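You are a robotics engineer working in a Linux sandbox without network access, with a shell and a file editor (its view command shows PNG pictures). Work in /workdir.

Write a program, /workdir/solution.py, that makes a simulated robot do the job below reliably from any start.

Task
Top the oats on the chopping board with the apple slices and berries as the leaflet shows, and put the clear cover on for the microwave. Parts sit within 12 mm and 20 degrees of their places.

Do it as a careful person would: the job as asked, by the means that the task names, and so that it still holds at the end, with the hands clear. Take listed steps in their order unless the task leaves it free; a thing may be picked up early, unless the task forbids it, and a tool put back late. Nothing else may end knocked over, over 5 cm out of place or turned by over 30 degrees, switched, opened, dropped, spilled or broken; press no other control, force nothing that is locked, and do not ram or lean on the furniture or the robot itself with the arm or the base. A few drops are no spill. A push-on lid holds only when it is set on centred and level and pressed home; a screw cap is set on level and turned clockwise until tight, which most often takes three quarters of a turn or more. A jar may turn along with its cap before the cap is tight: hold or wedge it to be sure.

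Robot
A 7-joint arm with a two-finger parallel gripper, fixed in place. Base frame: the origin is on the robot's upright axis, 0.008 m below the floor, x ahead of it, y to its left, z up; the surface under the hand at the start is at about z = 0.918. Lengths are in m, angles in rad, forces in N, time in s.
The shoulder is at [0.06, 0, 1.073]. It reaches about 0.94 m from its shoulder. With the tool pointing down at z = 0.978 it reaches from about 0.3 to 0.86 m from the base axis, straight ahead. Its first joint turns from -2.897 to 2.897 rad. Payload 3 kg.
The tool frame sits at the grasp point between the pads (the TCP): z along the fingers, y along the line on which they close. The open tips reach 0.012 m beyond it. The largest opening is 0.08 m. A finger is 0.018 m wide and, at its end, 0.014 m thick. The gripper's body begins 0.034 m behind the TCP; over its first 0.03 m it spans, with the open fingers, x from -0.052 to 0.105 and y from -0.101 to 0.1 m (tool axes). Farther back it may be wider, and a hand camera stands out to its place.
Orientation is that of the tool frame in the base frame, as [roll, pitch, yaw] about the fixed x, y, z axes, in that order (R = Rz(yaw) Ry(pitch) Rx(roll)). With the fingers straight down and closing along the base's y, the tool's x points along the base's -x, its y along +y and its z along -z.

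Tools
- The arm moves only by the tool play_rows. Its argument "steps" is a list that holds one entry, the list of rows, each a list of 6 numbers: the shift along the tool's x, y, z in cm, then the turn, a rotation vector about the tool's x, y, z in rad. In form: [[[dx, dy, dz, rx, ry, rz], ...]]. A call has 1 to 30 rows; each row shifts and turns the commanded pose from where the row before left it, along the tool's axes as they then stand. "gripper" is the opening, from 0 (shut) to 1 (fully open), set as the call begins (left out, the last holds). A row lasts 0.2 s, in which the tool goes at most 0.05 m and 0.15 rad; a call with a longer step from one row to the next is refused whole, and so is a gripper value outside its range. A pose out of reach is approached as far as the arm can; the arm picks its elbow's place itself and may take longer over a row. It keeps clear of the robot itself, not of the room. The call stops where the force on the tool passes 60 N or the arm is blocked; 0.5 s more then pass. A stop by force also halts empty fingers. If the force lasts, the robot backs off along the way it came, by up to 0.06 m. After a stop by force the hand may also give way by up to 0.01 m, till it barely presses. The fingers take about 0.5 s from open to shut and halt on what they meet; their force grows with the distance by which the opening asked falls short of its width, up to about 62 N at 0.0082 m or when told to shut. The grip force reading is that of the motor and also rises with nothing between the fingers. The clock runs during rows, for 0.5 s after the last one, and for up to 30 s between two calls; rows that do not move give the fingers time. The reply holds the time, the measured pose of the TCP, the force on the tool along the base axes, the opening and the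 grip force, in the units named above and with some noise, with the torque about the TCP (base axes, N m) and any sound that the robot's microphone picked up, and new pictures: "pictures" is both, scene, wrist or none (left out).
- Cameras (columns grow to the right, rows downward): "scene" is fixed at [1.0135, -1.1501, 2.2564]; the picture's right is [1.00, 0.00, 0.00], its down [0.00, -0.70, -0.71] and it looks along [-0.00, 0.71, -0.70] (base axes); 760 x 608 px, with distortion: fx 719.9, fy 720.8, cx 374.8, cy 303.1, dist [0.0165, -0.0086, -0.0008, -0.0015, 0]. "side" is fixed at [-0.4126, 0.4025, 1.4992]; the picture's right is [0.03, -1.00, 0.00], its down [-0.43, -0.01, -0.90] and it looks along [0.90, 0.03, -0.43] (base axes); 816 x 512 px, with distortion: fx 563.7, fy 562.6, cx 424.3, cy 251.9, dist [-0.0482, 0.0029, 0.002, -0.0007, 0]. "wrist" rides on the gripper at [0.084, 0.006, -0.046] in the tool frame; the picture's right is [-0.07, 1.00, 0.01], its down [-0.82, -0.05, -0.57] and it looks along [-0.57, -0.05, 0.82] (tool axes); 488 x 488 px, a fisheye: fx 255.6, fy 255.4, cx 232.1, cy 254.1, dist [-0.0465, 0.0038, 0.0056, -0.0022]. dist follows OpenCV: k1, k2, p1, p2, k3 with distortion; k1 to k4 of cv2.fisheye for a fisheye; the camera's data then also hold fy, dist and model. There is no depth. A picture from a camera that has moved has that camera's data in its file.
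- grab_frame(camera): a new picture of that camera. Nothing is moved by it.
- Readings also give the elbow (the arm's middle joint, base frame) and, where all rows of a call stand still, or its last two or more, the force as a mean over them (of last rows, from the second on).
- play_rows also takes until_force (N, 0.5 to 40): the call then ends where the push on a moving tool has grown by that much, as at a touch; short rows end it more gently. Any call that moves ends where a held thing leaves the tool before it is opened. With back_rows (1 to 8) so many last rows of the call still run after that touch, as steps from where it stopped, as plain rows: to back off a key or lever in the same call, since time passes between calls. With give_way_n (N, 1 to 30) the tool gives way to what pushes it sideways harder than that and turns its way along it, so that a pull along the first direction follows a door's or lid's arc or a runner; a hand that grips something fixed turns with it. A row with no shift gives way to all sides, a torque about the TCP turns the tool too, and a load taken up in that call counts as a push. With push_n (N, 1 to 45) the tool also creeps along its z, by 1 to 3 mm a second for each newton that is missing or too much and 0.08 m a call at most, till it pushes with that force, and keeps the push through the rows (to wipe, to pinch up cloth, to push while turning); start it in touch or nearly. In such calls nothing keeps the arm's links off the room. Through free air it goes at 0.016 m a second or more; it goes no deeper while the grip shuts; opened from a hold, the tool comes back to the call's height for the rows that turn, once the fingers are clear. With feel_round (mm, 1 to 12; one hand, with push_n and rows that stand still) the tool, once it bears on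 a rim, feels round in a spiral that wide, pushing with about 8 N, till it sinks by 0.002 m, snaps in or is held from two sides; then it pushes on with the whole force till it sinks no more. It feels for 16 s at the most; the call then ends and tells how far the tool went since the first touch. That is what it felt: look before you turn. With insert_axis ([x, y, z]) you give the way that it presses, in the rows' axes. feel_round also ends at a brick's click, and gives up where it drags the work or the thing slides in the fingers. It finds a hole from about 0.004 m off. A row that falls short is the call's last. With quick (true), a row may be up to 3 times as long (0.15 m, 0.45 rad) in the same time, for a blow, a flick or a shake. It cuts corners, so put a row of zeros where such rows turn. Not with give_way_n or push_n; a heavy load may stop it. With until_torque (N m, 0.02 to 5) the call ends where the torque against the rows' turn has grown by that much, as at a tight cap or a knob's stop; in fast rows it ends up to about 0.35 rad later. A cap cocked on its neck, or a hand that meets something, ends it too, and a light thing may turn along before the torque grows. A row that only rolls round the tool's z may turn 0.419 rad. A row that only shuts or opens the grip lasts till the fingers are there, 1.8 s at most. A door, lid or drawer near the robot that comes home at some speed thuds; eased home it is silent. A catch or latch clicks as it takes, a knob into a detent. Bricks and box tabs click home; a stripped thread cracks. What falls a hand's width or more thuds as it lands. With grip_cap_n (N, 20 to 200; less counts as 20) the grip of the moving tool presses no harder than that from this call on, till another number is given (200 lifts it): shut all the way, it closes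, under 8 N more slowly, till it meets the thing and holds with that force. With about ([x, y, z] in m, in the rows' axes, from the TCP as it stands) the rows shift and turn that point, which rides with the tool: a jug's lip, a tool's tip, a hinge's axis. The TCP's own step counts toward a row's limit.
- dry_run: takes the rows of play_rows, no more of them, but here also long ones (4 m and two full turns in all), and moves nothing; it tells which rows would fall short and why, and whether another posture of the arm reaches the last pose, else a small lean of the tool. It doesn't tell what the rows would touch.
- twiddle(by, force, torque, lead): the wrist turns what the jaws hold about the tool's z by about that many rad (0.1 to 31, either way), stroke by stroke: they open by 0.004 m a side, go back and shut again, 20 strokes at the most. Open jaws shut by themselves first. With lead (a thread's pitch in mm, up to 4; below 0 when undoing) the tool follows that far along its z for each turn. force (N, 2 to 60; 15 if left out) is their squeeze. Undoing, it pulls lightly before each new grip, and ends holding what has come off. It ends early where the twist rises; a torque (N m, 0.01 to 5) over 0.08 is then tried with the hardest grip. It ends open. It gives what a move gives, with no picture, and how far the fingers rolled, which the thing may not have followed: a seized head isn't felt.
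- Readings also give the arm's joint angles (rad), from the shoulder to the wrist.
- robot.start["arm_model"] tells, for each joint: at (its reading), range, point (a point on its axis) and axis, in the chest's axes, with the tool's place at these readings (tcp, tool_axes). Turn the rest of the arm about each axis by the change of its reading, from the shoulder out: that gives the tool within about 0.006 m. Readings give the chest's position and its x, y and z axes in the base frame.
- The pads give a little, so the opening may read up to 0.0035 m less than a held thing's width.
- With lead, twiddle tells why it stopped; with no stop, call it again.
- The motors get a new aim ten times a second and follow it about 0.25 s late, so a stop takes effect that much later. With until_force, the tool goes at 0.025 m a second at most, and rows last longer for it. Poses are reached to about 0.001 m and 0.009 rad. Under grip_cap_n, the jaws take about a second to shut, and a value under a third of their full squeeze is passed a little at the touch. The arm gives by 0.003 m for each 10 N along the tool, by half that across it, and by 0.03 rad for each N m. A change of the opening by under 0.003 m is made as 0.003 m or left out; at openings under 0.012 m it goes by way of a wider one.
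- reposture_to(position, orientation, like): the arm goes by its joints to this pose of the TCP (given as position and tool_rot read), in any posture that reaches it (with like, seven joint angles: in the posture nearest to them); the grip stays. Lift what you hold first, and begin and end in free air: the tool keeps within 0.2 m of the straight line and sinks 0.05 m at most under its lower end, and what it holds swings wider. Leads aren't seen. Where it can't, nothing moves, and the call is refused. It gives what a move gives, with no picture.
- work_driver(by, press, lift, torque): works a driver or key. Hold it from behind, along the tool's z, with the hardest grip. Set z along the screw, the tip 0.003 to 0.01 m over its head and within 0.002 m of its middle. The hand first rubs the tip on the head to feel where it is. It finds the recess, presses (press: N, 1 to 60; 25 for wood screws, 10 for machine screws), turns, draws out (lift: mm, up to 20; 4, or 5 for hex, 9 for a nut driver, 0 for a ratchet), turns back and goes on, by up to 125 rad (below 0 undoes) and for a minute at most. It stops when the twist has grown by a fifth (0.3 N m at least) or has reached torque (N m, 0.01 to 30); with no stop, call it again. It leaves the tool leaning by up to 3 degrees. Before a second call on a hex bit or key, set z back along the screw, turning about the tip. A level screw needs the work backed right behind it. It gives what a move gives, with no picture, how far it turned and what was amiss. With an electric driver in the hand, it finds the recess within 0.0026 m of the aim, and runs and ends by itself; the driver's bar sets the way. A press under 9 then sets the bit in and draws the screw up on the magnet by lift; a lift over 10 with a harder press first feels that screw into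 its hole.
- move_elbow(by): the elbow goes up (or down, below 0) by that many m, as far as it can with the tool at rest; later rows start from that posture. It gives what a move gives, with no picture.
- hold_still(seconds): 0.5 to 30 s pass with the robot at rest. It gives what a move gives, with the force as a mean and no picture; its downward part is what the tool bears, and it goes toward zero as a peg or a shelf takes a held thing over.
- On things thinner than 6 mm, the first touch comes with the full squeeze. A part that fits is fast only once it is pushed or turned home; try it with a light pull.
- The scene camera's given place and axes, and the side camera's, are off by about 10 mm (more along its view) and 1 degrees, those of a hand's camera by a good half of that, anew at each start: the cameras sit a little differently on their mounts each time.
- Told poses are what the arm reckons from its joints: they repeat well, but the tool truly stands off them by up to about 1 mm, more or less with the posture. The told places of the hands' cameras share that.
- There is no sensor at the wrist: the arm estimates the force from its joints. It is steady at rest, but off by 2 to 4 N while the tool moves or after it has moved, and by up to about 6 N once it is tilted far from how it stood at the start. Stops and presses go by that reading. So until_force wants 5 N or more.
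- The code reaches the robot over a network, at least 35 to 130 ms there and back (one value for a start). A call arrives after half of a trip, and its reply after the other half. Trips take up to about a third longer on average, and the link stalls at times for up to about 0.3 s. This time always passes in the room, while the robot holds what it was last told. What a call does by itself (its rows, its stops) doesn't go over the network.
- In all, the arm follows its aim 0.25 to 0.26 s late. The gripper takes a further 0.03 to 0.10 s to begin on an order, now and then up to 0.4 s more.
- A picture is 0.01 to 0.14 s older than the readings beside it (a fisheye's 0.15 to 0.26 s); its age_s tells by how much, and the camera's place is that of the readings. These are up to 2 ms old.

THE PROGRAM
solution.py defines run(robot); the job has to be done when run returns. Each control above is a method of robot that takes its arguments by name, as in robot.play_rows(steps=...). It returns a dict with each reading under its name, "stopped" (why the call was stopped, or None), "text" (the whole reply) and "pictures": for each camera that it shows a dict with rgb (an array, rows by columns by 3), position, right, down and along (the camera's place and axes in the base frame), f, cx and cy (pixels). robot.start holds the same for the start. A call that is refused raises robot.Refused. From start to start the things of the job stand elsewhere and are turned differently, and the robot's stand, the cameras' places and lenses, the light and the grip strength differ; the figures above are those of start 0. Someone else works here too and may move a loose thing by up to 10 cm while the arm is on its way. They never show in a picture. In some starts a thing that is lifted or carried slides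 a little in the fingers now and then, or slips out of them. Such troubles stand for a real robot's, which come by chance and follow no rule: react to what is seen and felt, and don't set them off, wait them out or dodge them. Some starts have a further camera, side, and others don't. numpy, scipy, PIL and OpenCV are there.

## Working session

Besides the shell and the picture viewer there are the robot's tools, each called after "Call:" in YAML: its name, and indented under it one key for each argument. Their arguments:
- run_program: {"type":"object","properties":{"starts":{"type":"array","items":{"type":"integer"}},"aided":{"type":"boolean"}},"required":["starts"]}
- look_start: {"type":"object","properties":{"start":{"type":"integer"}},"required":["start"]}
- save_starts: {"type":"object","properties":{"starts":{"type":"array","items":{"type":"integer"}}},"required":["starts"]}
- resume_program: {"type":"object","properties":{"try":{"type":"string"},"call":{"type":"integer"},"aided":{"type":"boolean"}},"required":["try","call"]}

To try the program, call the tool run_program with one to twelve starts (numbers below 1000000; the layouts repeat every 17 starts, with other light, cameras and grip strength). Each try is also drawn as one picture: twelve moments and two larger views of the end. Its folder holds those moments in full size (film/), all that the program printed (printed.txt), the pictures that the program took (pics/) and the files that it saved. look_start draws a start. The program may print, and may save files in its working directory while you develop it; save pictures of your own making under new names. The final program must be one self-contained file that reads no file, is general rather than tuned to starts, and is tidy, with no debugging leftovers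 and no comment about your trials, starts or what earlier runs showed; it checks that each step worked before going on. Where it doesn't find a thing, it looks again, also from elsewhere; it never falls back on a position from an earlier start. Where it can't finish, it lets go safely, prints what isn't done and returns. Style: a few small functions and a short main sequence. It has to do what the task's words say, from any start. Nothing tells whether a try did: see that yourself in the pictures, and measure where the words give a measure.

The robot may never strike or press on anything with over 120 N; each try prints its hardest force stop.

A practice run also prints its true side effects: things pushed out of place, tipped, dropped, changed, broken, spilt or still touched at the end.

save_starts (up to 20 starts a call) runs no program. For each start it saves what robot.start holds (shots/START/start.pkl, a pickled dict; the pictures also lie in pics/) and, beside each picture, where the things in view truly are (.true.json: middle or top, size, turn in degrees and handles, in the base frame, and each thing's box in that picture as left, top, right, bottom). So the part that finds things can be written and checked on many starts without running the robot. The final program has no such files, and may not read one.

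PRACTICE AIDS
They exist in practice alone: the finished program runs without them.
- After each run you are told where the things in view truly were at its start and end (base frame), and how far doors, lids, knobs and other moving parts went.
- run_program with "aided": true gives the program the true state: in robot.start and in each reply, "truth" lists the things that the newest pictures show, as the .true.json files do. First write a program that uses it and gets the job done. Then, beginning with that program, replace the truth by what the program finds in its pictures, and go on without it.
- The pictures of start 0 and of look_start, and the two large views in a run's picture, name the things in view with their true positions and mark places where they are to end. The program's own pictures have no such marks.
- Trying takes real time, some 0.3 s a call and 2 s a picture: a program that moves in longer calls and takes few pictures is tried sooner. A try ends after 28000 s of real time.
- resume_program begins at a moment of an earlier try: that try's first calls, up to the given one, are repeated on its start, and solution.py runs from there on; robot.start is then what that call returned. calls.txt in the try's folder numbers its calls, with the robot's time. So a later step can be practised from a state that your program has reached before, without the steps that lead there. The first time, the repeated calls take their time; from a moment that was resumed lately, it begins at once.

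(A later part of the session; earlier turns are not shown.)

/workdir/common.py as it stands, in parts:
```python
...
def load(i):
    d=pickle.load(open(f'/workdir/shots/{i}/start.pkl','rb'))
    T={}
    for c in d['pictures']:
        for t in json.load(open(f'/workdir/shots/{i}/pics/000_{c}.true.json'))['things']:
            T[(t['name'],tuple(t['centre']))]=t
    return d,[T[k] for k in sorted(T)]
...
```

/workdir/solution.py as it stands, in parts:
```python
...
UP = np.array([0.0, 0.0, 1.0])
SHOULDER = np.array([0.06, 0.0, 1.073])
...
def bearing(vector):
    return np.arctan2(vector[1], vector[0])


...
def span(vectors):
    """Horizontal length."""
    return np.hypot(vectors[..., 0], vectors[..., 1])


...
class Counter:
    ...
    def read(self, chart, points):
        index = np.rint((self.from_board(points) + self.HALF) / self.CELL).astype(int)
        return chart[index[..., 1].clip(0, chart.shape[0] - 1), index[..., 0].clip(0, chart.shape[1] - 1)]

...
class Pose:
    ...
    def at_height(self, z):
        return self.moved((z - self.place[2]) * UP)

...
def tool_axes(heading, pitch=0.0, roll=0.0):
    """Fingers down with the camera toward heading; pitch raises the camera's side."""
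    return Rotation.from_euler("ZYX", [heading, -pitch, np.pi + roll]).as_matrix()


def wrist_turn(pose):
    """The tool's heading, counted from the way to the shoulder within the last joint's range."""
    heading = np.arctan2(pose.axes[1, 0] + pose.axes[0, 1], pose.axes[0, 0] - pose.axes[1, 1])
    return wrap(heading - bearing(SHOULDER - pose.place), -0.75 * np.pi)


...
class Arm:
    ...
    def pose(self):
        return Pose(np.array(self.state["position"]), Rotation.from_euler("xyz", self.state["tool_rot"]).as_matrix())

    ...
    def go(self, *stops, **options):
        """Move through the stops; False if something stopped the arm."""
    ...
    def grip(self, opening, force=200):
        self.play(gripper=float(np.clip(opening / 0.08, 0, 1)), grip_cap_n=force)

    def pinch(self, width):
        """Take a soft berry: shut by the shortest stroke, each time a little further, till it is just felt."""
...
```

```bash
cd /workdir && cat runs/015_start7/log.txt | cut -c1-330
```

```text
  m17 bowl [0.5479 0.3551 0.9871] y0 l0 q0.85 err[-0.1 -0.9 -0.4] tilt0
SURVEY 34 0.9061 49 
   bowl [0.5479 0.3551 0.9871] y0 l0 q0.85 
   cover [0.4317 0.5011 0.9861] y0 l0 q0.77 
   raspb [0.6215 0.2669 0.9306] y0 l0 q0.84 
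   apple(skin) [0.818  0.3026 0.9141] y143 l0 q0.88 
   apple [0.6589 0.4099 0.9281] y125 l0 q0.82 
   apple [0.6881 0.3307 0.9281] y-18 l0 q0.77 
   black [0.7994 0.247  0.9171] y0 l0 q0.97 
   black [0.611  0.2313 0.9311] y0 l0 q0.96 
   black [0.6967 0.1465 0.9171] y0 l0 q0.94

  m20 apple [0.6887 0.3309 0.9281] y-18 l0 q0.86 err[ 0.7 -1.1  0.1] tilt0
PLAN 41 t 86.5 apple slice [0.6887 0.3309 0.9351] h-18 p-0 r0 w135 wd0.018 sl0.013 c0.02 -> [0.5747 0.3861 0.9891] h49 p-0 r0 w192
  g31.0>30.6@0.1
  glance21 True apple [0.6892 0.3315 0.9281] y-17 l0 q0.86 err[ 1.2 -0.5  0.1] tilt0 grip 0.0306 0.0
  down [0.5 0.2 0.5] [0.5, -0.3, -0.7]  g0.0>17.7@15.9
  glance22 True bowl [0.5481 0.3558 0.9871] y0 l0 q0.55 err[ 0.1 -0.2 -0.4] tilt0 grip 0.0177 16.2
  down [-0.3 -0.   0. ] [0.7, 0.1, 0.0]  g25.0>24.8@0.0
  m25 bowl [0.5476 0.3552 0.9871] y0 l0 q0.83 err[-0.4 -0.8 -0.4] tilt0
  m25 apple [0.5741 0.3865 0.9811] y49 l0 q0.91 err[ 0.1 -0.5  0.1] tilt0
  m28 apple(skin) [0.8184 0.303  0.9151] y139 l0 q0.86 err[-0.6  0.   0.1] tilt90
PLAN 74 t 130.2 apple slice [0.8184 0.303  0.9272] h-131 p-17 r-0 w27 wd0.046 sl0.013 c0.31 -> [0.7042 0.2401 0.937 ] h90 p49 r0 w-110
  g59.0>58.8@0.1
  glance29 True apple(skin) [0.8183 0.3021 0.9151] y145 l0 q0.91 err[-0.7 -0.9  0.1] tilt90 grip 0.0588 0.0
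  down [ 0.3 -0.1 -0.3] [-0.2, -0.8, -1.4]  g0.0>44.2@16.0  down [0.6 0.2 0.5] [-1.1, 1.4, -0.8]  g53.0>52.7@0.1
  m32 bowl [0.5478 0.3554 0.9871] y0 l0 q0.84 err[-0.2 -0.6 -0.4] tilt0
  m32 apple [0.5741 0.3866 0.9811] y49 l0 q0.91 err[ 0.1 -0.4  0.1] tilt0
  m35 apple [0.704  0.249  0.9281] y7 l0 q0.94 err[ 0.  -1.   0.1] tilt180
PLAN 106 t 184.4 apple slice [0.704  0.249  0.9351] h-173 p-0 r-0 w-14 wd0.018 sl0.013 c0.01 -> [0.5076 0.3631 0.9891] h-11 p-0 r0 w130
  g31.0>30.9@0.0
  glance36 True apple [0.7023 0.2483 0.9281] y9 l0 q0.64 err[-1.7 -1.7  0.1] tilt180 grip 0.0309 0.0
  down [-0.1  0.  -0.4] [1.0, 0.8, -1.0]  g0.0>17.7@15.9
  glance37 True bowl [0.547  0.3548 0.9871] y0 l0 q0.74 err[-1.  -1.2 -0.4] tilt0 grip 0.0177 16.3
  down [-0.2  0.1  0.1] [1.6, 0.6, -0.9]  g25.0>24.8@0.1
  m40 bowl [0.5477 0.3551 0.9871] y0 l0 q0.78 err[-0.3 -0.9 -0.4] tilt0
  m40 apple [0.5744 0.3862 0.9811] y49 l0 q0.80 err[ 0.4 -0.8  0.1] tilt0
  m40 apple [0.5058 0.3636 0.9811] y168 l0 q0.64 err[-1.2 -0.4  0.1] tilt180
  m43 apple [0.6588 0.41   0.9281] y126 l0 q0.83 err[ 0.8 -1.   0.1] tilt0
PLAN 133 t 227.5 apple slice None

PLAN 134 t 227.5 apple slice [0.6588 0.41   0.9423] h17 p-9 r0 w163 wd0.044 sl0.013 c1.04 -> [0.7124 0.3147 0.9433] h-63 p-9 r0 w91
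  g57.0>56.8@0.1
  glance44 True apple [0.6596 0.4098 0.9281] y126 l0 q0.73 err[ 1.6 -1.2  0.1] tilt0 grip 0.0568 0.0
  down [ 0.3 -0.1  0.5] [1.9, -0.3, -0.3]  g0.0>42.2@15.9  down [-0.2  0.7  0.4] [0.7, 1.0, -0.7]  g51.0>51.7@0.1
  m47 bowl [0.5476 0.3547 0.9871] y0 l0 q0.80 err[-0.4 -1.3 -0.4] tilt0
  m47 apple [0.5746 0.3855 0.9811] y49 l0 q0.79 err[ 0.6 -1.5  0.1] tilt0
  m47 apple [0.5067 0.3632 0.9811] y170 l0 q0.65 err[-0.3 -0.8  0.1] tilt180
  m50 apple [0.7104 0.3148 0.9281] y50 l0 q0.75 err[ 0.4 -1.2  0.1] tilt0
PLAN 161 t 266.5 apple slice [0.7127 0.3174 0.9358] h-130 p9 r-0 w24 wd0.018 sl0.013 c0.89 -> [0.5622 0.3127 0.9898] h109 p9 r0 w-103
  g31.0>30.6@0.0
  glance51 True apple [0.7102 0.3147 0.9281] y49 l0 q0.62 err[ 0.2 -1.3  0.1] tilt0 grip 0.0306 0.1
  down [ 0.  -0.4  0. ] [-0.4, 0.1, -0.3]  g0.0>17.7@15.7
  glance52 True bowl [0.5471 0.355  0.9871] y0 l0 q0.85 err[-0.9 -1.  -0.4] tilt0 grip 0.0177 16.1
  down [-0.5 -0.3  0.1] [0.4, -0.7, -0.1]  g25.0>24.8@0.1
  m55 bowl [0.547  0.3553 0.9871] y0 l0 q0.81 err[-1.  -0.7 -0.4] tilt0
  m55 apple [0.5739 0.3865 0.9811] y48 l0 q0.94 err[-0.1 -0.5  0.1] tilt0
  m55 apple [0.5596 0.3176 0.9811] y290 l0 q0.84 err[-0.4 -0.4  0.1] tilt0
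  m55 apple [0.5062 0.3639 0.9811] y169 l0 q0.76 err[-0.8 -0.1  0.1] tilt180
  m58 raspb [0.6217 0.2681 0.9306] y0 l0 q0.94 err[-0.3 -0.9  0.6] tilt0
PLAN 191 t 310.9 raspberry [0.6217 0.2681 0.9375] h120 p34 r0 w-86 wd0.021 sl0.013 c0.26 -> [0.5477 0.3518 0.9915] h-79 p34 r0 w65
  g34.0>33.7@0.1
  glance59 True raspb [0.6217 0.2682 0.9306] y0 l0 q0.91 err[-0.3 -0.8  0.6] tilt0 grip 0.0337 0.0
  down [ 0.  -0.3  0.1] [0.8, 1.5, -0.2]  g27.5>27.5@0.0  g23.5>23.8@0.1  g20.8>20.7@0.2  g26.5>26.9@0.0  g22.5>22.8@0.0  g19.8>20.1@0.9  g25.5>25.8@0.0  g21.5>21.8@0.1  g18.8>19.4@3.0
  glance60 True bowl [0.5477 0.3555 0.9871] y0 l0 q0.82 err[-0.3 -0.5 -0.4] tilt0 grip 0.0194 2.8
  down [ 0.8  0.5 -0.1] [0.6, 0.5, -0.2]  g24.0>24.5@0.1
  m63 bowl [0.5473 0.3545 0.9871] y0 l0 q0.76 err[-0.7 -1.5 -0.4] tilt0
  m63 raspb [0.5483 0.3516 0.9836] y0 l0 q0.91 err[ 0.3 -1.4  0.6] tilt0
  m63 apple [0.5748 0.3878 0.9811] y48 l0 q0.79 err[ 1.8 -0.2  0.1] tilt0
  m63 apple [0.5605 0.3156 0.9811] y287 l0 q0.81 err[ 0.5 -2.4  0.1] tilt0
  m63 apple [0.5042 0.3657 0.9811] y167 l0 q0.69 err[ 0.2 -0.3  0.1] tilt180
  m66 black [0.6112 0.2307 0.9311] y0 l0 q1.00 err[ 0.2 -1.3  0.1] tilt0
PLAN 230 t 369.6 blackberry [0.6112 0.2307 0.9351] h-60 p-0 r0 w97 wd0.022 sl0.013 c0.01 -> [0.5329 0.396  0.9891] h-71 p-0 r0 w69
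  g35.0>35.4@0.1
  glance67 True black [0.6101 0.2324 0.9311] y0 l0 q1.00 err[-0.9  0.4  0.1] tilt0 grip 0.0354 0.0
  down [-0.2  0.4 -1. ] [0.3, 0.7, -0.7]  g28.5>28.6@0.0  g24.5>24.5@0.0  g21.5>21.8@0.8  g27.5>27.5@0.0  g23.5>23.5@0.0  STOP 241 stopped in row 1: the held thing left the tool; the commanded pose is now the measured one [0.6111, 0.2311, 0.9342] [0.4, 0.8, -0.7] 0.018 5.6
  g20.5>18.0@5.6
  glance68 True bowl [0.5466 0.3555 0.9871] y0 l0 q0.70 err[-1.4 -0.5 -0.4] tilt0 grip 0.0207 0.0
  down [-0.4  0.2  0.1] [0.4, 0.3, -1.3]  g25.0>24.8@0.2
  m71 bowl [0.5476 0.3552 0.9871] y0 l0 q0.77 err[-0.4 -0.8 -0.4] tilt0
  m71 raspb [0.5483 0.3518 0.9836] y0 l0 q0.90 err[ 0.3 -1.2  0.6] tilt0
  m71 apple [0.5745 0.3877 0.9811] y48 l0 q0.83 err[ 1.5 -0.3  0.1] tilt0
  m71 apple [0.5604 0.3167 0.9811] y289 l0 q0.78 err[ 0.4 -1.3  0.1] tilt0
  m71 apple [0.5046 0.3654 0.9811] y171 l0 q0.67 err[ 0.6 -0.6  0.1] tilt180
  m74 black [0.6966 0.1469 0.9171] y0 l0 q0.99 err[-0.4 -1.1  0.1] tilt0
PLAN 268 t 419.2 blackberry [0.6966 0.1469 0.9211] h-90 p-0 r-0 w77 wd0.022 sl0.013 c0.01 -> [0.5331 0.3968 0.9891] h-71 p-0 r0 w69
  g35.0>35.0@0.1
  glance75 True black [0.697  0.1475 0.9171] y0 l0 q0.94 err[-0.  -0.5  0.1] tilt0 grip 0.035 0.0
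  down [0.6 0.1 0.5] [0.2, 0.9, -1.3]  g28.5>28.9@0.0  g24.5>24.8@0.1  g21.8>21.8@0.0  g27.5>27.9@0.0  g23.5>23.8@0.0  g20.8>21.1@1.3
  glance76 True bowl [0.5479 0.3549 0.9871] y0 l0 q0.70 err[-0.1 -1.1 -0.4] tilt0 grip 0.0211 1.2
  down [-0.3  0.1 -0.3] [0.5, 1.4, -0.9]  g25.0>25.2@0.0
  m79 bowl [0.5477 0.3551 0.9871] y0 l0 q0.76 err[-0.3 -0.9 -0.4] tilt0
  m79 raspb [0.5483 0.3516 0.9836] y0 l0 q0.91 err[ 0.3 -1.4  0.6] tilt0
  m79 apple [0.5745 0.3875 0.9811] y48 l0 q0.84 err[ 1.5 -0.5  0.1] tilt0
  m79 apple [0.5603 0.3164 0.9811] y288 l0 q0.80 err[ 0.3 -1.6  0.1] tilt0
  m79 apple [0.5053 0.3655 0.9811] y168 l0 q0.82 err[ 1.3 -0.5  0.1] tilt180
  m79 black [0.5328 0.3982 0.9841] y0 l0 q0.94 err[0.8 0.2 0.1] tilt0
  m82 black [0.7993 0.2471 0.9171] y0 l0 q0.99 err[ 0.3 -0.9  0.1] tilt0
PLAN 309 t 469.9 blackberry [0.7993 0.2471 0.9223] h180 p-9 r0 w-18 wd0.022 sl0.013 c0.07 -> [0.5189 0.3218 0.9903] h-131 p-9 r-0 w14
  g35.0>35.0@0.0
  glance83 True black [0.7993 0.2476 0.9171] y0 l0 q0.83 err[ 0.3 -0.4  0.1] tilt0 grip 0.035 0.1
  down [ 0.7  0.3 -0.4] [0.6, 0.6, -1.0]  g28.5>27.9@0.0  g24.5>24.1@0.0  g21.1>21.1@0.6  g27.5>27.2@0.1  g23.5>23.1@0.0  STOP 322 stopped in row 1: the held thing left the tool; the commanded pose is now the measured one [0.7998, 0.2472, 0.9224] [0.3, 0.1, -0.7] 0.0177 5.4
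  g20.1>17.7@5.4
  glance84 True bowl [0.5498 0.3575 0.9871] y0 l0 q0.47 err[ 1.8  1.5 -0.4] tilt0 grip 0.0204 0.0
  down [-0.6  0.7  0.1] [-0.5, 1.0, 0.1]  g25.0>24.5@0.0
  m87 bowl [0.5476 0.3552 0.9871] y0 l0 q0.77 err[-0.4 -0.8 -0.4] tilt0
  m87 raspb [0.5482 0.3516 0.9836] y0 l0 q0.91 err[ 0.2 -1.4  0.6] tilt0
  m87 apple [0.5742 0.3874 0.9811] y49 l0 q0.86 err[ 1.2 -0.6  0.1] tilt0
  m87 apple [0.5604 0.3164 0.9811] y289 l0 q0.79 err[ 0.4 -1.6  0.1] tilt0
  m87 apple [0.5052 0.3653 0.9811] y170 l0 q0.80 err[ 1.2 -0.7  0.1] tilt180
  m87 black [0.5326 0.3984 0.9841] y0 l0 q0.95 err[0.6 0.4 0.1] tilt0Looking again: no blackberry was found.

  m101 bowl [0.5475 0.355  0.9871] y0 l0 q0.77 err[-0.5 -1.  -0.4] tilt0
  m101 raspb [0.5483 0.3516 0.9836] y0 l0 q0.90 err[ 0.3 -1.4  0.6] tilt0
  m101 apple [0.5744 0.3876 0.9811] y48 l0 q0.86 err[ 1.4 -0.4  0.1] tilt0
  m101 apple [0.5603 0.3164 0.9811] y289 l0 q0.79 err[ 0.3 -1.6  0.1] tilt0
  m101 apple [0.5054 0.3653 0.9811] y168 l0 q0.81 err[ 1.4 -0.7  0.1] tilt180
  m101 black [0.5327 0.3982 0.9841] y0 l0 q0.95 err[0.7 0.2 0.1] tilt0
SURVEY 368 0.9061 49 
   bowl [0.5475 0.355  0.9871] y0 l0 q0.77 
   cover [0.432  0.5018 0.9861] y0 l0 q0.87 
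   raspb [0.5483 0.3516 0.9836] y0 l0 q0.90 
   apple [0.5744 0.3876 0.9811] y48 l0 q0.86 
   apple [0.5603 0.3164 0.9811] y289 l0 q0.79 
   apple [0.5054 0.3653 0.9811] y168 l0 q0.81 
   black [0.5327 0.3982 0.9841] y0 l0 q0.95 
   black [0.7993 0.2469 0.9171] y0 l0 q0.96 
   black [0.6116 0.2314 0.9311] y0 l0 q0.95

  m104 black [0.6114 0.2312 0.9311] y0 l0 q0.99 err[-0.6 -0.8  0.1] tilt0
PLAN 375 t 578.7 blackberry [0.6114 0.2312 0.9351] h-60 p-0 r0 w97 wd0.022 sl0.013 c0.01 -> [0.5187 0.3217 0.9891] h-131 p-0 r-0 w14
  g35.0>34.3@0.0
  glance105 True black [0.6105 0.2325 0.9311] y0 l0 q0.99 err[-1.5  0.5  0.1] tilt0 grip 0.0343 0.0
  down [ 0.   0.4 -0.6] [0.0, -1.5, -0.4]  g28.5>28.6@0.0  g24.5>24.5@0.0  g21.5>21.4@0.0  g27.5>27.5@0.1  g23.5>23.5@0.0  g20.5>20.4@0.1  g26.5>26.5@0.2  g22.5>22.4@0.1  g19.4>19.7@0.4  g25.5>25.8@0.1  g21.5>21.8@0.1  g18.8>19.0@1.7
  glance106 True bowl [0.5494 0.3544 0.9871] y0 l0 q0.58 err[ 1.4 -1.6 -0.4] tilt0 grip 0.019 1.5
  down [ 0.4  0.8 -0.8] [0.8, 0.9, -0.6]  g25.0>24.8@0.1
  m109 bowl [0.5477 0.3546 0.9871] y0 l0 q0.74 err[-0.3 -1.4 -0.4] tilt0
  m109 raspb [0.5482 0.3515 0.9836] y0 l0 q0.91 err[ 0.2 -1.5  0.6] tilt0
  m109 apple [0.5746 0.3877 0.9811] y48 l0 q0.84 err[ 1.6 -0.3  0.1] tilt0
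  m109 apple [0.5046 0.3652 0.9811] y168 l0 q0.79 err[ 0.6 -0.8  0.1] tilt180
  m109 apple [0.56   0.3166 0.9811] y289 l0 q0.76 err[-0.  -1.4  0.1] tilt0
  m109 black [0.5187 0.3225 0.9841] y0 l0 q0.93 err[-0.3 -0.5  0.1] tilt0
  m109 black [0.5329 0.3982 0.9841] y0 l0 q0.92 err[0.9 0.2 0.1] tilt0
  m112 black [0.7987 0.247  0.9171] y0 l0 q0.98 err[-0.3 -1.   0.1] tilt0
PLAN 419 t 634.3 blackberry [0.7987 0.247  0.9223] h180 p-9 r0 w-18 wd0.022 sl0.013 c0.07 -> [0.5909 0.3463 0.9903] h169 p-9 r0 w-44
  g35.0>35.0@0.0
  glance113 True black [0.7997 0.2474 0.9171] y0 l0 q0.71 err[ 0.7 -0.6  0.1] tilt0 grip 0.035 0.1
  down [0.7 0.  0.5] [0.7, 0.9, -1.4]  g28.5>28.9@0.1  g24.5>24.8@0.1  g21.8>21.8@0.0  g27.5>27.9@0.0  g23.5>23.8@0.1  g20.8>20.7@0.0  g26.5>26.9@0.1  g22.5>22.8@0.0  g19.8>20.1@0.1  g25.5>25.8@0.0  g21.5>21.8@0.0  g18.8>19.0@1.1
  glance114 True bowl [0.547  0.3549 0.9871] y0 l0 q0.68 err[-1.  -1.1 -0.4] tilt0 grip 0.019 1.2
  down [-0.1 -0.1  0.1] [0.6, 1.3, -0.7]  g25.0>25.2@0.0
  m117 bowl [0.5474 0.3549 0.9871] y0 l0 q0.76 err[-0.6 -1.1 -0.4] tilt0
  m117 raspb [0.5476 0.352  0.9836] y0 l0 q0.94 err[-0.4 -1.   0.6] tilt0
  m117 apple [0.5736 0.3879 0.9811] y49 l0 q0.96 err[ 0.6 -0.1  0.1] tilt0
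  m117 apple [0.5598 0.3169 0.9811] y289 l0 q0.92 err[-0.2 -1.1  0.1] tilt0
  m117 apple [0.504  0.3656 0.9811] y170 l0 q0.86 err[ 0.  -0.4  0.1] tilt180
  m117 black [0.5186 0.3229 0.9841] y0 l0 q0.96 err[-0.4 -0.1  0.1] tilt0
  m117 black [0.5321 0.3983 0.9841] y0 l0 q0.94 err[0.1 0.3 0.1] tilt0
  m117 black [0.5901 0.3455 0.9841] y0 l0 q0.87 err[ 0.1 -1.5  0.1] tilt0
  m120 cover [0.4306 0.5026 0.9861] y0 l0 q0.96 err[-0.4 -0.4  0.1] tilt0
PLAN 461 t 688.8 cover [0.4306 0.5026 0.9811] h-75 p-0 r0 w51 wd0.028 sl0.02 c0.00 -> [0.5474 0.3549 1.0391] h-105 p-0 r-0 w39
  g48.0>47.9@0.0
  glance121 True cover [0.4314 0.502  0.9861] y0 l0 q0.62 err[ 0.4 -1.   0.1] tilt0 grip 0.0479 0.1
  down [-0.1 -0.1  0.4] [1.1, 1.0, -1.1]  g0.0>25.2@16.3
  glance122 True bowl [0.5472 0.3534 0.9871] y0 l0 q0.48 err[-0.8 -2.6 -0.4] tilt0 grip 0.0252 16.0
  down [-0.6  0.8  0.8] [0.4, 1.4, -1.2]  g35.0>35.4@0.0
  m125 cover [0.5488 0.3546 1.0445] y0 l3 q0.95 err[ 1.  -2.9  0.6] tilt0The oats are topped and covered.
```

```bash
cd /workdir && cat > exp/e10.py <<'EOF'

import pickle
def run(robot):
    arm=Arm(robot); T=robot.start['truth']; out=[]
    rng=np.random.default_rng(1)
    def at(t,lift,heading,op):
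        p=Pose(np.array(t['centre'])+lift*UP,tool_axes(heading))
        arm.go(arm.pose.at_height(1.1)); arm.grip(op); arm.go(p.at_height(1.1),p.lifted,p)
    def g(o,cap):
        t0=arm.state['time']; arm.grip(o/1000,cap); return (round(o,2),round(arm.opening*1000,1),arm.state['grasp_force'],bool(arm.state['stopped']),round(arm.state['time']-t0,2))
    bowl=np.array([t for t in T if t['name']=='oat bowl'][0]['centre'])
    far=lambda t: -span(t['centre']-bowl)
    s=sorted([t for t in T if t['name']=='apple slice'],key=far)[0]
    h=min([np.radians(s['yaw']),np.radians(s['yaw'])+np.pi],key=lambda h:abs(wrist_turn(Pose(np.array(s['centre']),tool_axes(h)))))
    at(s,.007,h,.03)
    for cap in (200,20):
        for i in range(40):
            a=rng.uniform(16.6,19.2); d=rng.choice([2.2,3.1])
            out.append(('slice',cap,g(a+d+4.1,cap),g(a+d,cap),g(a,cap)))
    arm.grip(.03)
    for j,b in enumerate(sorted([t for t in T if 'berry' in t['name']],key=lambda t:t['name'])):
        at(b,.004,bearing(SHOULDER-b['centre']),.034)
        cap=(200,20)[j%2]; d=(2.2,3.1)[j//2]
        for a in np.arange(23,18.4,-.15):
            out.append((b['name']+str(j),cap,g(a+d+4.1,cap),g(a+d,cap),g(a,cap)))
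            if out[-1][-1][2]>4.5: break
        arm.grip(.034)
    arm.go(arm.pose.at_height(1.1))
    pickle.dump(out,open('out.pkl','wb'))
EOF
cat src/[a-f]_*.py exp/e10.py > solution.py; for s in 5 6 14; do grep -h "g2[78]\.5" runs/015_start$s/log.txt | cut -c1-330; done
```

```text
  down [-0.1  0.3 -0.2] [-1.4, -0.3, 0.6]  g27.5>27.7@0.0  g23.5>23.8@0.0  g20.8>21.0@1.0
  down [-0.2  0.1 -0.6] [-1.0, -0.3, 1.9]  g28.5>28.8@0.0  g24.5>24.9@0.1  g21.9>21.8@0.1  g27.5>28.0@0.0  g23.5>23.8@0.1  g20.8>21.0@0.1  g26.5>26.9@0.1  g22.5>23.0@0.1  g20.0>19.9@0.0  g25.5>25.8@0.1  g21.5>21.8@0.2  g18.8>18.8@0.0  g35.0>35.0@0.0Looking again: the blackberry was not gripped.
  down [ 0.8 -0.2 -0.2] [-1.8, 0.5, 2.0]  g28.5>28.8@0.0  g24.5>24.9@0.1  g21.9>21.8@0.1  g27.5>28.0@0.1  g23.5>23.8@0.1  g20.8>19.9@3.7
  down [-0.8 -0.1 -0.4] [-1.6, -0.7, 3.1]  g28.5>28.8@0.0  g24.5>24.9@0.0  g21.9>22.1@0.9  g27.5>28.0@0.0  g23.5>24.1@0.0  g21.1>21.3@0.9  g26.5>26.3@0.0  g22.5>22.4@0.0  g19.4>19.9@3.8
  down [-0.1  0.3  0.3] [-1.6, 0.5, 3.0]  g28.5>28.0@0.0  g24.5>24.1@0.1  g21.1>21.3@1.6
  down [ 0.4 -0.   0.8] [-1.5, 1.9, -0.7]  g27.5>27.5@0.1  g23.5>23.5@0.0  g20.5>19.1@2.9
  down [-0.4 -0.7 -0.5] [1.0, 1.8, 1.0]  g28.5>27.9@0.0  g24.5>23.9@0.1  STOP 370 stopped in row 1: the held thing left the tool; the commanded pose is now the measured one [0.5406, 0.1882, 0.9241] [1.1, 1.8, 0.9] 0.021 3.5
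  down [ 0.1  0.  -0.2] [1.0, 0.4, -0.8]  g28.5>29.0@0.1  g24.5>25.0@0.1  g22.0>21.8@0.1  g27.5>27.9@0.0  g23.5>23.9@0.0  g20.9>21.2@1.5
  down [ 0.3  0.4 -0.3] [-1.2, 0.6, 0.3]  g28.5>28.1@0.0  g24.5>24.1@0.0  g21.1>21.4@1.0
  down [ 0.   0.1 -0.2] [-0.5, 0.4, 0.2]  g27.5>26.6@0.0  g23.5>23.8@0.0  g20.8>20.9@0.0  g26.5>26.6@0.0  g22.5>22.7@0.0  g19.7>20.2@1.3
  down [-0.  -0.3 -0.2] [0.3, -1.4, 1.0]  g28.5>28.1@0.1  g24.5>24.1@0.0  g21.1>21.2@2.3
  down [ 0.8 -0.5  0.3] [-1.1, 0.8, 1.1]  g28.5>28.4@0.1  g24.5>24.5@0.0  g21.5>21.6@0.4  g27.5>27.7@0.1  g23.5>23.8@0.3  g20.8>21.2@1.2
```

Call:
run_program:
  starts: [1]
  aided: true

```text
start 1: the program ran to its end; ended at 586 s after 598 calls; force stops 1, the hardest at 60 N; side effects: bk black0 broken; bk black1 broken; bk rasp broken; picture: runs/016_start1/film.png
truly, at the start (base frame, m): oat bowl middle [0.54, 0.387, 0.95], turned -39.0 degrees; apple slice middle [0.64, 0.166, 0.924], turned -111.0 degrees; blackberry middle [0.775, 0.331, 0.927], turned -97.0 degrees; apple slice middle [0.507, 0.271, 0.924], turned -127.0 degrees; blackberry middle [0.678, 0.141, 0.912], turned -129.0 degrees; apple slice middle [0.625, 0.316, 0.924], turned 115.0 degrees; blackberry middle [0.755, 0.287, 0.927], turned -112.0 degrees; raspberry middle [0.437, 0.31, 0.927], turned 46.0 degrees; microwave cover middle [0.419, 0.505, 0.949], turned 52.0 degrees; chopping board middle [0.524, 0.4, 0.909], turned -39.0 degrees
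truly, at the end (base frame, m): oat bowl middle [0.54, 0.388, 0.95], turned -39.0 degrees; apple slice middle [0.64, 0.168, 0.924], turned -111.0 degrees; blackberry middle [0.774, 0.333, 0.927], turned -95.0 degrees; apple slice middle [0.507, 0.272, 0.924], turned -127.0 degrees; blackberry middle [0.679, 0.141, 0.912], turned -128.0 degrees; apple slice middle [0.625, 0.317, 0.924], turned 115.0 degrees; blackberry middle [0.755, 0.287, 0.927], turned -115.0 degrees; raspberry middle [0.438, 0.31, 0.927], turned 43.0 degrees; microwave cover middle [0.419, 0.506, 0.949], turned 52.0 degrees; chopping board middle [0.524, 0.402, 0.909], turned -39.0 degrees; apple middle [0.224, 0.554, 0.934], turned -82.0 degrees; leaflet middle [0.557, 0.712, 1.033], turned -40.0 degrees; spoon middle [0.811, 0.491, 0.909], turned -108.0 degrees
```

```bash
cd /workdir && python3 -c "
import pickle
O=pickle.load(open('runs/016_start1/out.pkl','rb'))
for cap in (200,20):
    print('slice cap',cap)
    for o in sorted([o for o in O if o[0]=='slice' and o[1]==cap],key=lambda o:-o[4][0])[::1]: print(f'{o[3][1]}:{o[4][0]}>{o[4][1]}@{o[4][2]}'+'!'*o[4][3]+f' {o[4][4]}s',end=' | ')
    print()
last=None
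for o in O:
    if o[0]!='slice':
        if o[0]!=last: print(); print(o[0],o[1]); last=o[0]
        print(f'{o[3][1]}:{o[4][0]}>{o[4][1]}@{o[4][2]}'+'!'*o[4][3]+f' {o[4][4]}s',end=' | ')
"
```

```text
slice cap 200
21.1:19.15>18.4@1.0 1.2s | 21.1:19.12>18.4@2.2 0.8s | 21.4:19.1>18.4@0.4 1.3s | 21.1:19.07>18.4@2.3 1.2s | 22.4:18.98>19.4@0.1 1.2s | 22.4:18.84>18.4@0.3 1.2s | 22.1:18.82>19.0@0.1 0.8s | 21.1:18.82>18.4@2.1 0.8s | 21.4:18.78>18.4@0.6 1.2s | 21.4:18.75>18.4@1.1 1.2s | 20.4:18.69>20.4@0.0 0.7s | 21.4:18.65>18.4@0.7 1.2s | 21.1:18.62>18.4@1.4 1.3s | 21.4:18.56>18.4@1.0 0.8s | 21.1:18.55>18.4@1.6 0.8s | 21.1:18.38>18.4@1.4 0.8s | 20.4:18.22>18.4@5.3 1.2s | 21.1:18.14>18.4@2.0 0.8s | 20.4:18.03>18.4@5.2 1.2s | 21.4:18.01>18.0@13.3 1.2s | 21.1:18.0>18.4@1.2 1.2s | 20.4:17.94>18.4@5.1 1.2s | 20.7:17.93>18.4@3.6 1.3s | 21.4:17.92>18.4@4.0 0.8s | 20.4:17.83>18.4@4.7 0.8s | 21.1:17.79>17.3@52.4! 1.2s | 21.1:17.78>17.3@53.0! 1.2s | 20.4:17.7>18.4@4.9 1.3s | 20.1:17.65>18.4@6.2 1.3s | 19.4:17.46>18.0@9.7 0.7s | 20.1:17.39>18.4@6.6 0.8s | 19.4:17.33>18.0@9.6 1.3s | 20.1:17.32>18.4@7.2 1.2s | 20.1:17.13>18.0@7.5 1.2s | 19.4:17.1>18.0@9.5 1.3s | 20.4:16.98>18.0@8.9 1.2s | 20.4:16.97>18.0@12.0 1.3s | 19.0:16.76>18.0@10.2 1.2s | 19.4:16.7>18.0@9.3 0.7s | 19.4:16.67>18.0@10.0 0.8s | 
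slice cap 20
23.1:19.19>19.0@0.1 1.2s | 22.1:19.11>19.0@0.1 1.2s | 22.1:18.99>19.0@0.0 0.8s | 23.1:18.93>20.1@0.2 0.8s | 21.1:18.86>18.4@3.0 1.3s | 22.1:18.76>19.0@0.0 0.8s | 22.1:18.75>19.0@0.1 1.2s | 22.1:18.75>19.0@0.2 0.8s | 23.5:18.71>20.4@0.0 0.9s | 23.1:18.69>20.1@0.0 1.0s | 21.8:18.58>19.0@0.0 1.2s | 23.1:18.49>20.1@0.1 0.7s | 22.4:18.47>18.4@0.9 0.8s | 22.8:18.41>20.1@0.1 0.8s | 21.1:18.4>18.4@1.5 1.3s | 21.1:18.32>18.4@2.5 0.8s | 20.4:18.28>18.4@4.8 1.2s | 20.1:18.13>18.4@5.9 1.2s | 20.1:17.85>18.4@6.7 0.8s | 22.1:17.79>19.0@0.0 1.0s | 22.1:17.72>19.0@0.0 0.8s | 20.1:17.7>18.4@7.1 1.2s | 19.7:17.69>18.0@8.8 0.8s | 19.4:17.63>18.0@9.6 1.2s | 22.1:17.59>19.0@0.1 1.0s | 20.7:17.58>17.3@53.0! 1.2s | 20.4:17.49>18.4@5.4 0.8s | 21.1:17.42>18.4@6.3 0.8s | 21.4:17.33>17.0@57.4! 1.6s | 20.4:17.31>18.0@6.4 1.3s | 19.4:17.27>18.0@9.0 1.3s | 21.4:17.24>18.0@21.1 0.8s | 20.1:17.16>17.7@21.6 0.8s | 20.1:17.15>18.4@6.7 1.2s | 21.4:17.11>18.0@11.5 1.7s | 19.0:17.03>18.0@10.5 1.2s | 20.1:16.88>18.0@12.3 1.2s | 21.1:16.79>18.0@13.9 1.1s | 20.1:16.66>18.0@10.6 1.3s | 21.1:16.62>18.0@14.2 0.8s | 

blackberry0 200
25.2:23.0>22.4@0.9 0.8s | 25.2:22.85>22.4@0.3 1.3s | 25.2:22.7>22.4@0.1 1.2s | 24.1:22.55>24.1@0.1 0.8s | 24.1:22.4>21.4@1.0 1.3s | 24.5:22.25>21.8@1.0 1.2s | 24.8:22.1>21.8@0.3 0.8s | 23.8:21.95>21.1@1.0 1.2s | 24.1:21.8>21.4@1.6 1.3s | 23.5:21.65>23.5@0.1 0.8s | 23.5:21.5>20.7@2.5 1.2s | 23.8:21.35>21.1@1.3 0.7s | 23.1:21.2>20.7@3.5 0.8s | 23.5:21.05>20.7@2.1 1.2s | 22.8:20.9>20.4@2.9 0.8s | 22.4:20.75>22.4@0.0 0.8s | 22.4:20.6>20.1@3.1 1.2s | 23.1:20.45>20.4@2.1! 1.0s | 22.4:20.3>20.1@3.3 1.2s | 22.1:20.15>19.7@3.6 0.8s | 22.4:20.0>20.1@2.2! 1.0s | 22.1:19.85>19.7@3.4 0.8s | 21.8:19.7>19.4@3.9 1.2s | 21.4:19.55>21.4@0.0 0.8s | 21.4:19.4>19.0@3.8 1.2s | 21.1:19.25>21.1@0.2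 0.7s | 21.1:19.1>18.7@4.1 0.8s | 20.7:18.95>20.7@0.0 0.7s | 20.7:18.8>18.4@4.3 1.2s | 20.4:18.65>20.4@0.0 0.8s | 20.4:18.5>18.4@4.2 0.7s | 
blackberry1 20
25.2:23.0>22.1@0.0 1.3s | 26.2:22.85>23.1@0.1 1.2s | 26.2:22.7>23.1@0.1 0.8s | 26.2:22.55>22.1@0.0 1.3s | 26.2:22.4>22.1@0.0 1.2s | 24.1:22.25>21.1@0.1 0.8s | 24.1:22.1>21.1@0.1 0.8s | 24.1:21.95>21.1@0.1 1.2s | 25.2:21.8>22.1@0.0 1.3s | 25.2:21.65>22.1@0.1 1.3s | 25.2:21.5>21.1@0.1 1.2s | 25.2:21.35>21.1@0.1 1.3s | 23.1:21.2>20.4@1.6 1.3s | 24.5:21.05>21.4@0.1 1.2s | 24.5:20.9>21.4@0.0 0.8s | 24.5:20.75>20.4@0.3 1.2s | 22.4:20.6>22.4@0.0 0.8s | 22.4:20.45>19.7@0.3 1.3s | 23.5:20.3>21.4@0.1 1.2s | 23.5:20.15>20.4@0.3 0.8s | 23.5:20.0>19.7@1.8 1.3s | 21.8:19.85>19.0@0.7 1.2s | 21.8:19.7>19.0@0.8 0.8s | 23.1:19.55>19.0@1.0 1.3s | 21.4:19.4>18.7@2.3 0.9s | 21.1:19.25>18.4@0.8 0.8s | 22.4:19.1>17.3@0.9 0.8s | 22.4:18.95>17.3@1.4 1.2s | 22.4:18.8>18.7@0.6 0.8s | 20.7:18.65>17.7@0.5 1.0s | 21.8:18.5>13.3@20.4! 1.0s | 
blackberry2 200
26.2:23.0>23.1@0.1 1.3s | 26.2:22.85>23.1@0.0 1.2s | 26.2:22.7>23.1@0.0 0.8s | 26.2:22.55>22.1@0.1 0.8s | 25.2:22.4>22.1@0.0 1.2s | 25.2:22.25>22.1@0.1 0.8s | 25.2:22.1>22.1@0.1 0.8s | 25.2:21.95>22.1@0.0 1.2s | 25.2:21.8>22.1@0.1 0.8s | 25.2:21.65>22.1@0.0 1.2s | 25.2:21.5>21.4@0.5 1.2s | 24.1:21.35>21.4@1.0 0.8s | 24.5:21.2>19.7@4.1 1.2s | 23.8:21.05>20.7@1.4 1.3s | 23.8:20.9>21.1@1.1 0.8s | 24.1:20.75>19.0@4.6 1.2s | 
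raspberry3 20
27.2:23.0>22.4@0.1 0.9s | 25.5:22.85>22.4@0.0 1.3s | 25.5:22.7>22.4@0.1 1.3s | 25.5:22.55>22.4@0.1 1.2s | 26.5:22.4>23.5@0.0 0.8s | 26.5:22.25>23.5@0.2 1.0s | 26.5:22.1>23.5@0.1 0.9s | 26.5:21.95>23.5@0.1 1.2s | 24.5:21.8>21.8@0.1 1.3s | 24.5:21.65>21.8@0.0 1.2s | 24.5:21.5>21.8@0.0 0.8s | 25.5:21.35>22.4@0.1 0.9s | 25.5:21.2>22.4@0.1 0.9s | 25.5:21.05>22.4@0.0 0.8s | 23.5:20.9>20.7@0.1 1.2s | 23.5:20.75>20.7@0.0 1.2s | 23.5:20.6>20.7@0.1 0.8s | 24.5:20.45>20.1@0.4 0.9s | 23.1:20.3>20.4@1.2 0.8s | 24.5:20.15>21.4@0.0 0.8s | 24.5:20.0>21.4@0.0 0.9s | 24.5:19.85>21.4@0.0 0.8s | 22.4:19.7>19.7@1.4 1.3s | 22.4:19.55>19.4@0.2 1.2s | 23.5:19.4>20.4@0.1 0.8s | 23.5:19.25>20.4@0.2 0.9s | 23.5:19.1>20.4@0.1 0.9s | 23.5:18.95>20.4@0.1 0.8s | 23.5:18.8>20.4@0.1 0.9s | 21.4:18.65>18.4@0.0 1.2s | 21.4:18.5>18.4@0.1 1.3s | 
```

```bash
cd /workdir
python3 - <<'EOF'
import re
s=open('exp/e10.py').read()
i=s.index("    for cap in (200,20):"); j=s.index("    arm.go(arm.pose.at_height(1.1))\n    pickle")
s=s[:i]+'''    def pinch(name,a):
        g(a+6.1,200); r=g(arm.opening*1000-2.4,200); out.append((name,200,0,r,g(arm.opening*1000-2.4,200)))
    for i in range(80): pinch('slice',rng.uniform(17.3,18.5))
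    arm.grip(.03)
    for j,b in enumerate(sorted([t for t in T if 'berry' in t['name']],key=lambda t:t['name'])):
        at(b,.004,bearing(SHOULDER-b['centre']),.034)
        for i in range(40): pinch(b['name']+str(j),rng.uniform(20.6,21.4)-('rasp' in b['name']))
        arm.grip(.034)
'''+s[j:]
open('exp/e11.py','w').write(s)
EOF
cat src/[a-f]_*.py exp/e11.py > solution.py; grep -v "^  m.* \(apple\|bowl\)" runs/015_start14/log.txt | cut -c1-260 | sed -n '/raspberry/,$p' | head -120
```

```text
PLAN 284 t 445.2 raspberry None

PLAN 284 t 445.2 raspberry None

  m83 cover [0.3216 0.5799 0.98  ] y0 l0 q0.96 err[ 0.6 -0.1  1. ] tilt0
PLAN 292 t 454.5 cover [0.3216 0.5799 0.975 ] h-75 p-0 r0 w39 wd0.028 sl0.02 c0.00 -> [0.2408 0.5391 0.976 ] h-75 p-0 r0 w34
  g48.0>47.5@0.1
  glance84 True cover [0.3213 0.5793 0.98  ] y0 l0 q0.78 err[ 0.3 -0.7  1. ] tilt0 grip 0.0475 0.1
  down [0.2 0.4 0.5] [-0.4, -1.1, 1.3]  g0.0>24.8@18.7  down [ 0.2 -0.3  0.4] [1.2, -0.9, 1.9]  g35.0>34.9@0.1
  m90 raspb [0.4346 0.6371 0.9105] y0 l0 q0.93 err[ 0.6  0.1 -0.5] tilt0
PLAN 324 t 495.0 raspberry [0.4361 0.6396 0.9194] h60 p34 r0 w180 wd0.021 sl0.006 c0.87 -> [0.4262 0.449  0.9874] h162 p34 r-0 w-68
  g27.0>26.6@0.1
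  glance91 True raspb [0.4343 0.6373 0.9105] y0 l0 q0.87 err[ 0.3  0.3 -0.5] tilt0 grip 0.0266 0.1
  down [ 0.   0.1 -0.2] [-0.5, 0.4, 0.2]  g27.5>26.6@0.0  g23.5>23.8@0.0  g20.8>20.9@0.0  g26.5>26.6@0.0  g22.5>22.7@0.0  g19.7>20.2@1.3
  glance92 True bowl [0.4291 0.4487 0.981 ] y0 l0 q0.84 err[0.1 0.7 0.5] tilt0 grip 0.0202 0.6
  down [ 0.3 -0.6 -0. ] [0.3, -1.1, 1.3]  g24.0>24.1@0.2
  m95 raspb [0.4292 0.4472 0.9775] y0 l0 q0.95 err[0.2 0.2 0.5] tilt0
  m98 black [0.6635 0.3414 0.911 ] y0 l0 q0.92 err[ 0.5  0.4 -0. ] tilt0
PLAN 366 t 555.0 blackberry [0.6635 0.3414 0.915 ] h-60 p-0 r0 w91 wd0.022 sl0.013 c0.01 -> [0.4139 0.4894 0.983 ] h-70 p-0 r0 w56
  g35.0>34.9@0.1
  glance99 True black [0.6637 0.3407 0.911 ] y0 l0 q0.89 err[ 0.7 -0.3 -0. ] tilt0 grip 0.0349 0.1
  down [-0.  -0.3 -0.2] [0.3, -1.4, 1.0]  g28.5>28.1@0.1  g24.5>24.1@0.0  g21.1>21.2@2.3
  glance100 True bowl [0.4285 0.4473 0.981 ] y0 l0 q0.79 err[-0.5 -0.7  0.5] tilt0 grip 0.0212 1.3
  down [ 0.2  0.1 -0.2] [-0.6, -0.1, 2.2]  g25.0>25.6@0.0
  m103 raspb [0.4295 0.4464 0.9775] y0 l0 q0.96 err[ 0.5 -0.6  0.5] tilt0
  m103 black [0.4143 0.4892 0.978 ] y0 l0 q1.00 err[ 0.3  0.2 -0. ] tilt0
  m106 black [0.4696 0.6151 0.911 ] y0 l0 q0.67 err[ 1.6  1.1 -0. ] tilt0
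PLAN 404 t 607.6 blackberry [0.4696 0.6151 0.9202] h45 p26 r0 w169 wd0.022 sl0.013 c0.60 -> [0.4012 0.4141 0.9882] h50 p26 r0 w180
  g35.0>35.3@0.0
  glance107 True black [0.4699 0.6151 0.911 ] y0 l0 q0.78 err[ 1.9  1.1 -0. ] tilt0 grip 0.0353 0.0
  down [ 0.8 -0.5  0.3] [-1.1, 0.8, 1.1]  g28.5>28.4@0.1  g24.5>24.5@0.0  g21.5>21.6@0.4  g27.5>27.7@0.1  g23.5>23.8@0.3  g20.8>21.2@1.2
  glance108 True bowl [0.4295 0.4482 0.981 ] y0 l0 q0.85 err[0.5 0.2 0.5] tilt0 grip 0.0212 1.8
  down [ 0.2  0.  -0.3] [-1.5, 1.5, 0.2]  g25.0>25.2@0.0
  m111 raspb [0.4297 0.4473 0.9775] y0 l0 q0.96 err[0.7 0.3 0.5] tilt0
  m111 black [0.4006 0.4129 0.978 ] y0 l0 q1.00 err[ 0.6 -0.1 -0. ] tilt0
  m111 black [0.4147 0.49   0.978 ] y0 l0 q1.00 err[ 0.7  1.  -0. ] tilt0
  m114 black [0.565  0.5603 0.911 ] y0 l0 q0.85 err[ 1.   0.3 -0. ] tilt129
PLAN 444 t 656.0 blackberry [0.5641 0.5571 0.9161] h-105 p-17 r-0 w27 wd0.022 sl0.006 c1.25 -> [0.4693 0.4409 0.9841] h170 p-17 r0 w-57
  g28.0>28.1@0.0
  glance115 True black [0.5656 0.5609 0.911 ] y0 l0 q0.63 err[ 1.6  0.9 -0. ] tilt129 grip 0.0281 0.0
  STOP 450 stopped in row 1: the force on the tool changed by as much as was asked; the commanded pose now lies on the row's line, as far along as the tool got [0.5641, 0.5574, 0.9272] [-0.9, -1.6, -1.4] 0.0281 0.0
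  down [-0.   0.3 11.1] [-0.9, -1.6, -1.4]  g28.0>28.1@0.1Looking again: the blackberry was not gripped.

  m129 raspb [0.4292 0.4468 0.9775] y0 l0 q0.95 err[ 0.2 -0.2  0.5] tilt0
  m129 black [0.4003 0.4126 0.978 ] y0 l0 q1.00 err[ 0.3 -0.4 -0. ] tilt0
  m129 black [0.4142 0.4895 0.978 ] y0 l0 q1.00 err[ 0.2  0.5 -0. ] tilt0
SURVEY 483 0.9 50 
   bowl [0.4289 0.4482 0.981 ] y0 l0 q0.81 
   cover [0.2378 0.5369 0.98  ] y0 l0 q0.77 
   raspb [0.4292 0.4468 0.9775] y0 l0 q0.95 
   apple [0.4426 0.4083 0.975 ] y289 l0 q0.95 
   apple [0.3901 0.455  0.975 ] y170 l0 q0.94 
   apple [0.4565 0.4791 0.975 ] y50 l0 q0.94 
   black [0.4003 0.4126 0.978 ] y0 l0 q1.00 
   black [0.4142 0.4895 0.978 ] y0 l0 q1.00 
   black [0.5646 0.5607 0.911 ] y0 l0 q0.63

  m132 black [0.5647 0.5603 0.911 ] y0 l0 q0.79 err[ 0.7  0.3 -0. ] tilt129
PLAN 495 t 736.0 blackberry [0.5638 0.5571 0.9161] h-105 p-17 r-0 w27 wd0.022 sl0.006 c1.24 -> [0.469  0.4414 0.9841] h170 p-17 r0 w-57
  g28.0>28.1@0.1
  glance133 True black [0.5653 0.5597 0.911 ] y0 l0 q0.75 err[ 1.3 -0.3 -0. ] tilt129 grip 0.0281 0.1
  STOP 502 stopped in row 1: the force on the tool changed by as much as was asked; the commanded pose now lies on the row's line, as far along as the tool got [0.5638, 0.5569, 0.9258] [-0.7, -0.2, 1.2] 0.0281 0.2
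  down [-0.  -0.2  9.7] [-0.7, -0.2, 1.2]  g28.0>28.1@0.1Looking again: the blackberry was not gripped.

  m147 raspb [0.4293 0.4467 0.9775] y0 l0 q0.95 err[ 0.3 -0.3  0.5] tilt0
  m147 black [0.4002 0.4125 0.978 ] y0 l0 q1.00 err[ 0.2 -0.5 -0. ] tilt0
  m147 black [0.4141 0.4894 0.978 ] y0 l0 q1.00 err[ 0.1  0.4 -0. ] tilt0
SURVEY 535 0.9 50 
   bowl [0.4289 0.4482 0.981 ] y0 l0 q0.80 
   cover [0.2377 0.5371 0.98  ] y0 l0 q0.78 
   raspb [0.4293 0.4467 0.9775] y0 l0 q0.95 
   apple [0.4426 0.4076 0.975 ] y290 l0 q0.96 
   apple [0.3897 0.4548 0.975 ] y171 l0 q0.94 
   apple [0.4565 0.4797 0.975 ] y50 l0 q0.91 
   black [0.4002 0.4125 0.978 ] y0 l0 q1.00 
   black [0.4141 0.4894 0.978 ] y0 l0 q1.00 
   black [0.5646 0.5608 0.911 ] y0 l0 q0.52

  m150 black [0.5647 0.5607 0.911 ] y0 l0 q0.81 err[ 0.7  0.7 -0. ] tilt129
PLAN 547 t 818.5 blackberry [0.5639 0.5575 0.9161] h-105 p-17 r-0 w27 wd0.022 sl0.006 c1.26 -> [0.469  0.4414 0.9841] h170 p-17 r0 w-57
  g28.0>28.1@0.0
  glance151 True black [0.5652 0.5614 0.911 ] y0 l0 q0.63 err[ 1.2  1.4 -0. ] tilt129 grip 0.0281 0.2
  STOP 554 stopped in row 1: the force on the tool changed by as much as was asked; the commanded pose now lies on the row's line, as far along as the tool got [0.5643, 0.5574, 0.9254] [0.7, -0.8, 1.7] 0.0281 0.1
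  down [ 0.4 -0.1  9.3] [0.7, -0.8, 1.7]  g28.0>28.1@0.1Looking again: the blackberry was not gripped.

  m165 raspb [0.4291 0.4465 0.9775] y0 l0 q0.95 err[ 0.1 -0.5  0.5] tilt0
  m165 black [0.4001 0.4122 0.978 ] y0 l0 q1.00 err[ 0.1 -0.8 -0. ] tilt0
  m165 black [0.4143 0.4892 0.978 ] y0 l0 q1.00 err[ 0.3  0.2 -0. ] tilt0
SURVEY 587 0.9 50 
   bowl [0.4289 0.4474 0.981 ] y0 l0 q0.81 
   cover [0.2377 0.5372 0.98  ] y0 l0 q0.76 
   raspb [0.4291 0.4465 0.9775] y0 l0 q0.95 
   apple [0.4425 0.408  0.975 ] y290 l0 q0.95 
   apple [0.3906 0.4543 0.975 ] y171 l0 q0.92 
   apple [0.456  0.4792 0.975 ] y50 l0 q0.91 
   black [0.4001 0.4122 0.978 ] y0 l0 q1.00 
   black [0.4143 0.4892 0.978 ] y0 l0 q1.00 
   black [0.1864 0.7343 0.911 ] y0 l0 q0.48

  m168 black [0.1793 0.7375 0.911 ] y0 l0 q0.34 err[-234.7  248.5  -67. ] tilt0Looking again: the blackberry is not where it was seen.

  m182 raspb [0.4294 0.4468 0.9775] y0 l0 q0.95 err[ 0.4 -0.2  0.5] tilt0
  m182 black [0.4001 0.4126 0.978 ] y0 l0 q1.00 err[ 0.1 -0.4 -0. ] tilt0
  m182 black [0.4142 0.4892 0.978 ] y0 l0 q1.00 err[ 0.2  0.2 -0. ] tilt0
SURVEY 628 0.9 50 
   bowl [0.4288 0.4483 0.981 ] y0 l0 q0.78 
   cover [0.2376 0.537  0.98  ] y0 l0 q0.79 
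   raspb [0.4294 0.4468 0.9775] y0 l0 q0.95 
   apple [0.4424 0.4086 0.975 ] y292 l0 q0.95 
   apple [0.4561 0.4795 0.975 ] y50 l0 q0.92 
   apple [0.3895 0.4548 0.975 ] y170 l0 q0.90 
   black [0.4001 0.4126 0.978 ] y0 l0 q1.00 
   black [0.4142 0.4892 0.978 ] y0 l0 q1.00 
   black [0.2493 0.6359 0.911 ] y0 l0 q0.43

  m185 black [0.2522 0.6365 0.911 ] y0 l0 q0.45 err[-161.8  147.5  -67. ] tilt0Looking again: the blackberry is not where it was seen.

  m199 raspb [0.4292 0.4467 0.9775] y0 l0 q0.95 err[ 0.2 -0.3  0.5] tilt0
  m199 black [0.4001 0.4123 0.978 ] y0 l0 q1.00 err[ 0.1 -0.7 -0. ] tilt0
  m199 black [0.4141 0.4896 0.978 ] y0 l0 q0.99 err[ 0.1  0.6 -0. ] tilt0
```

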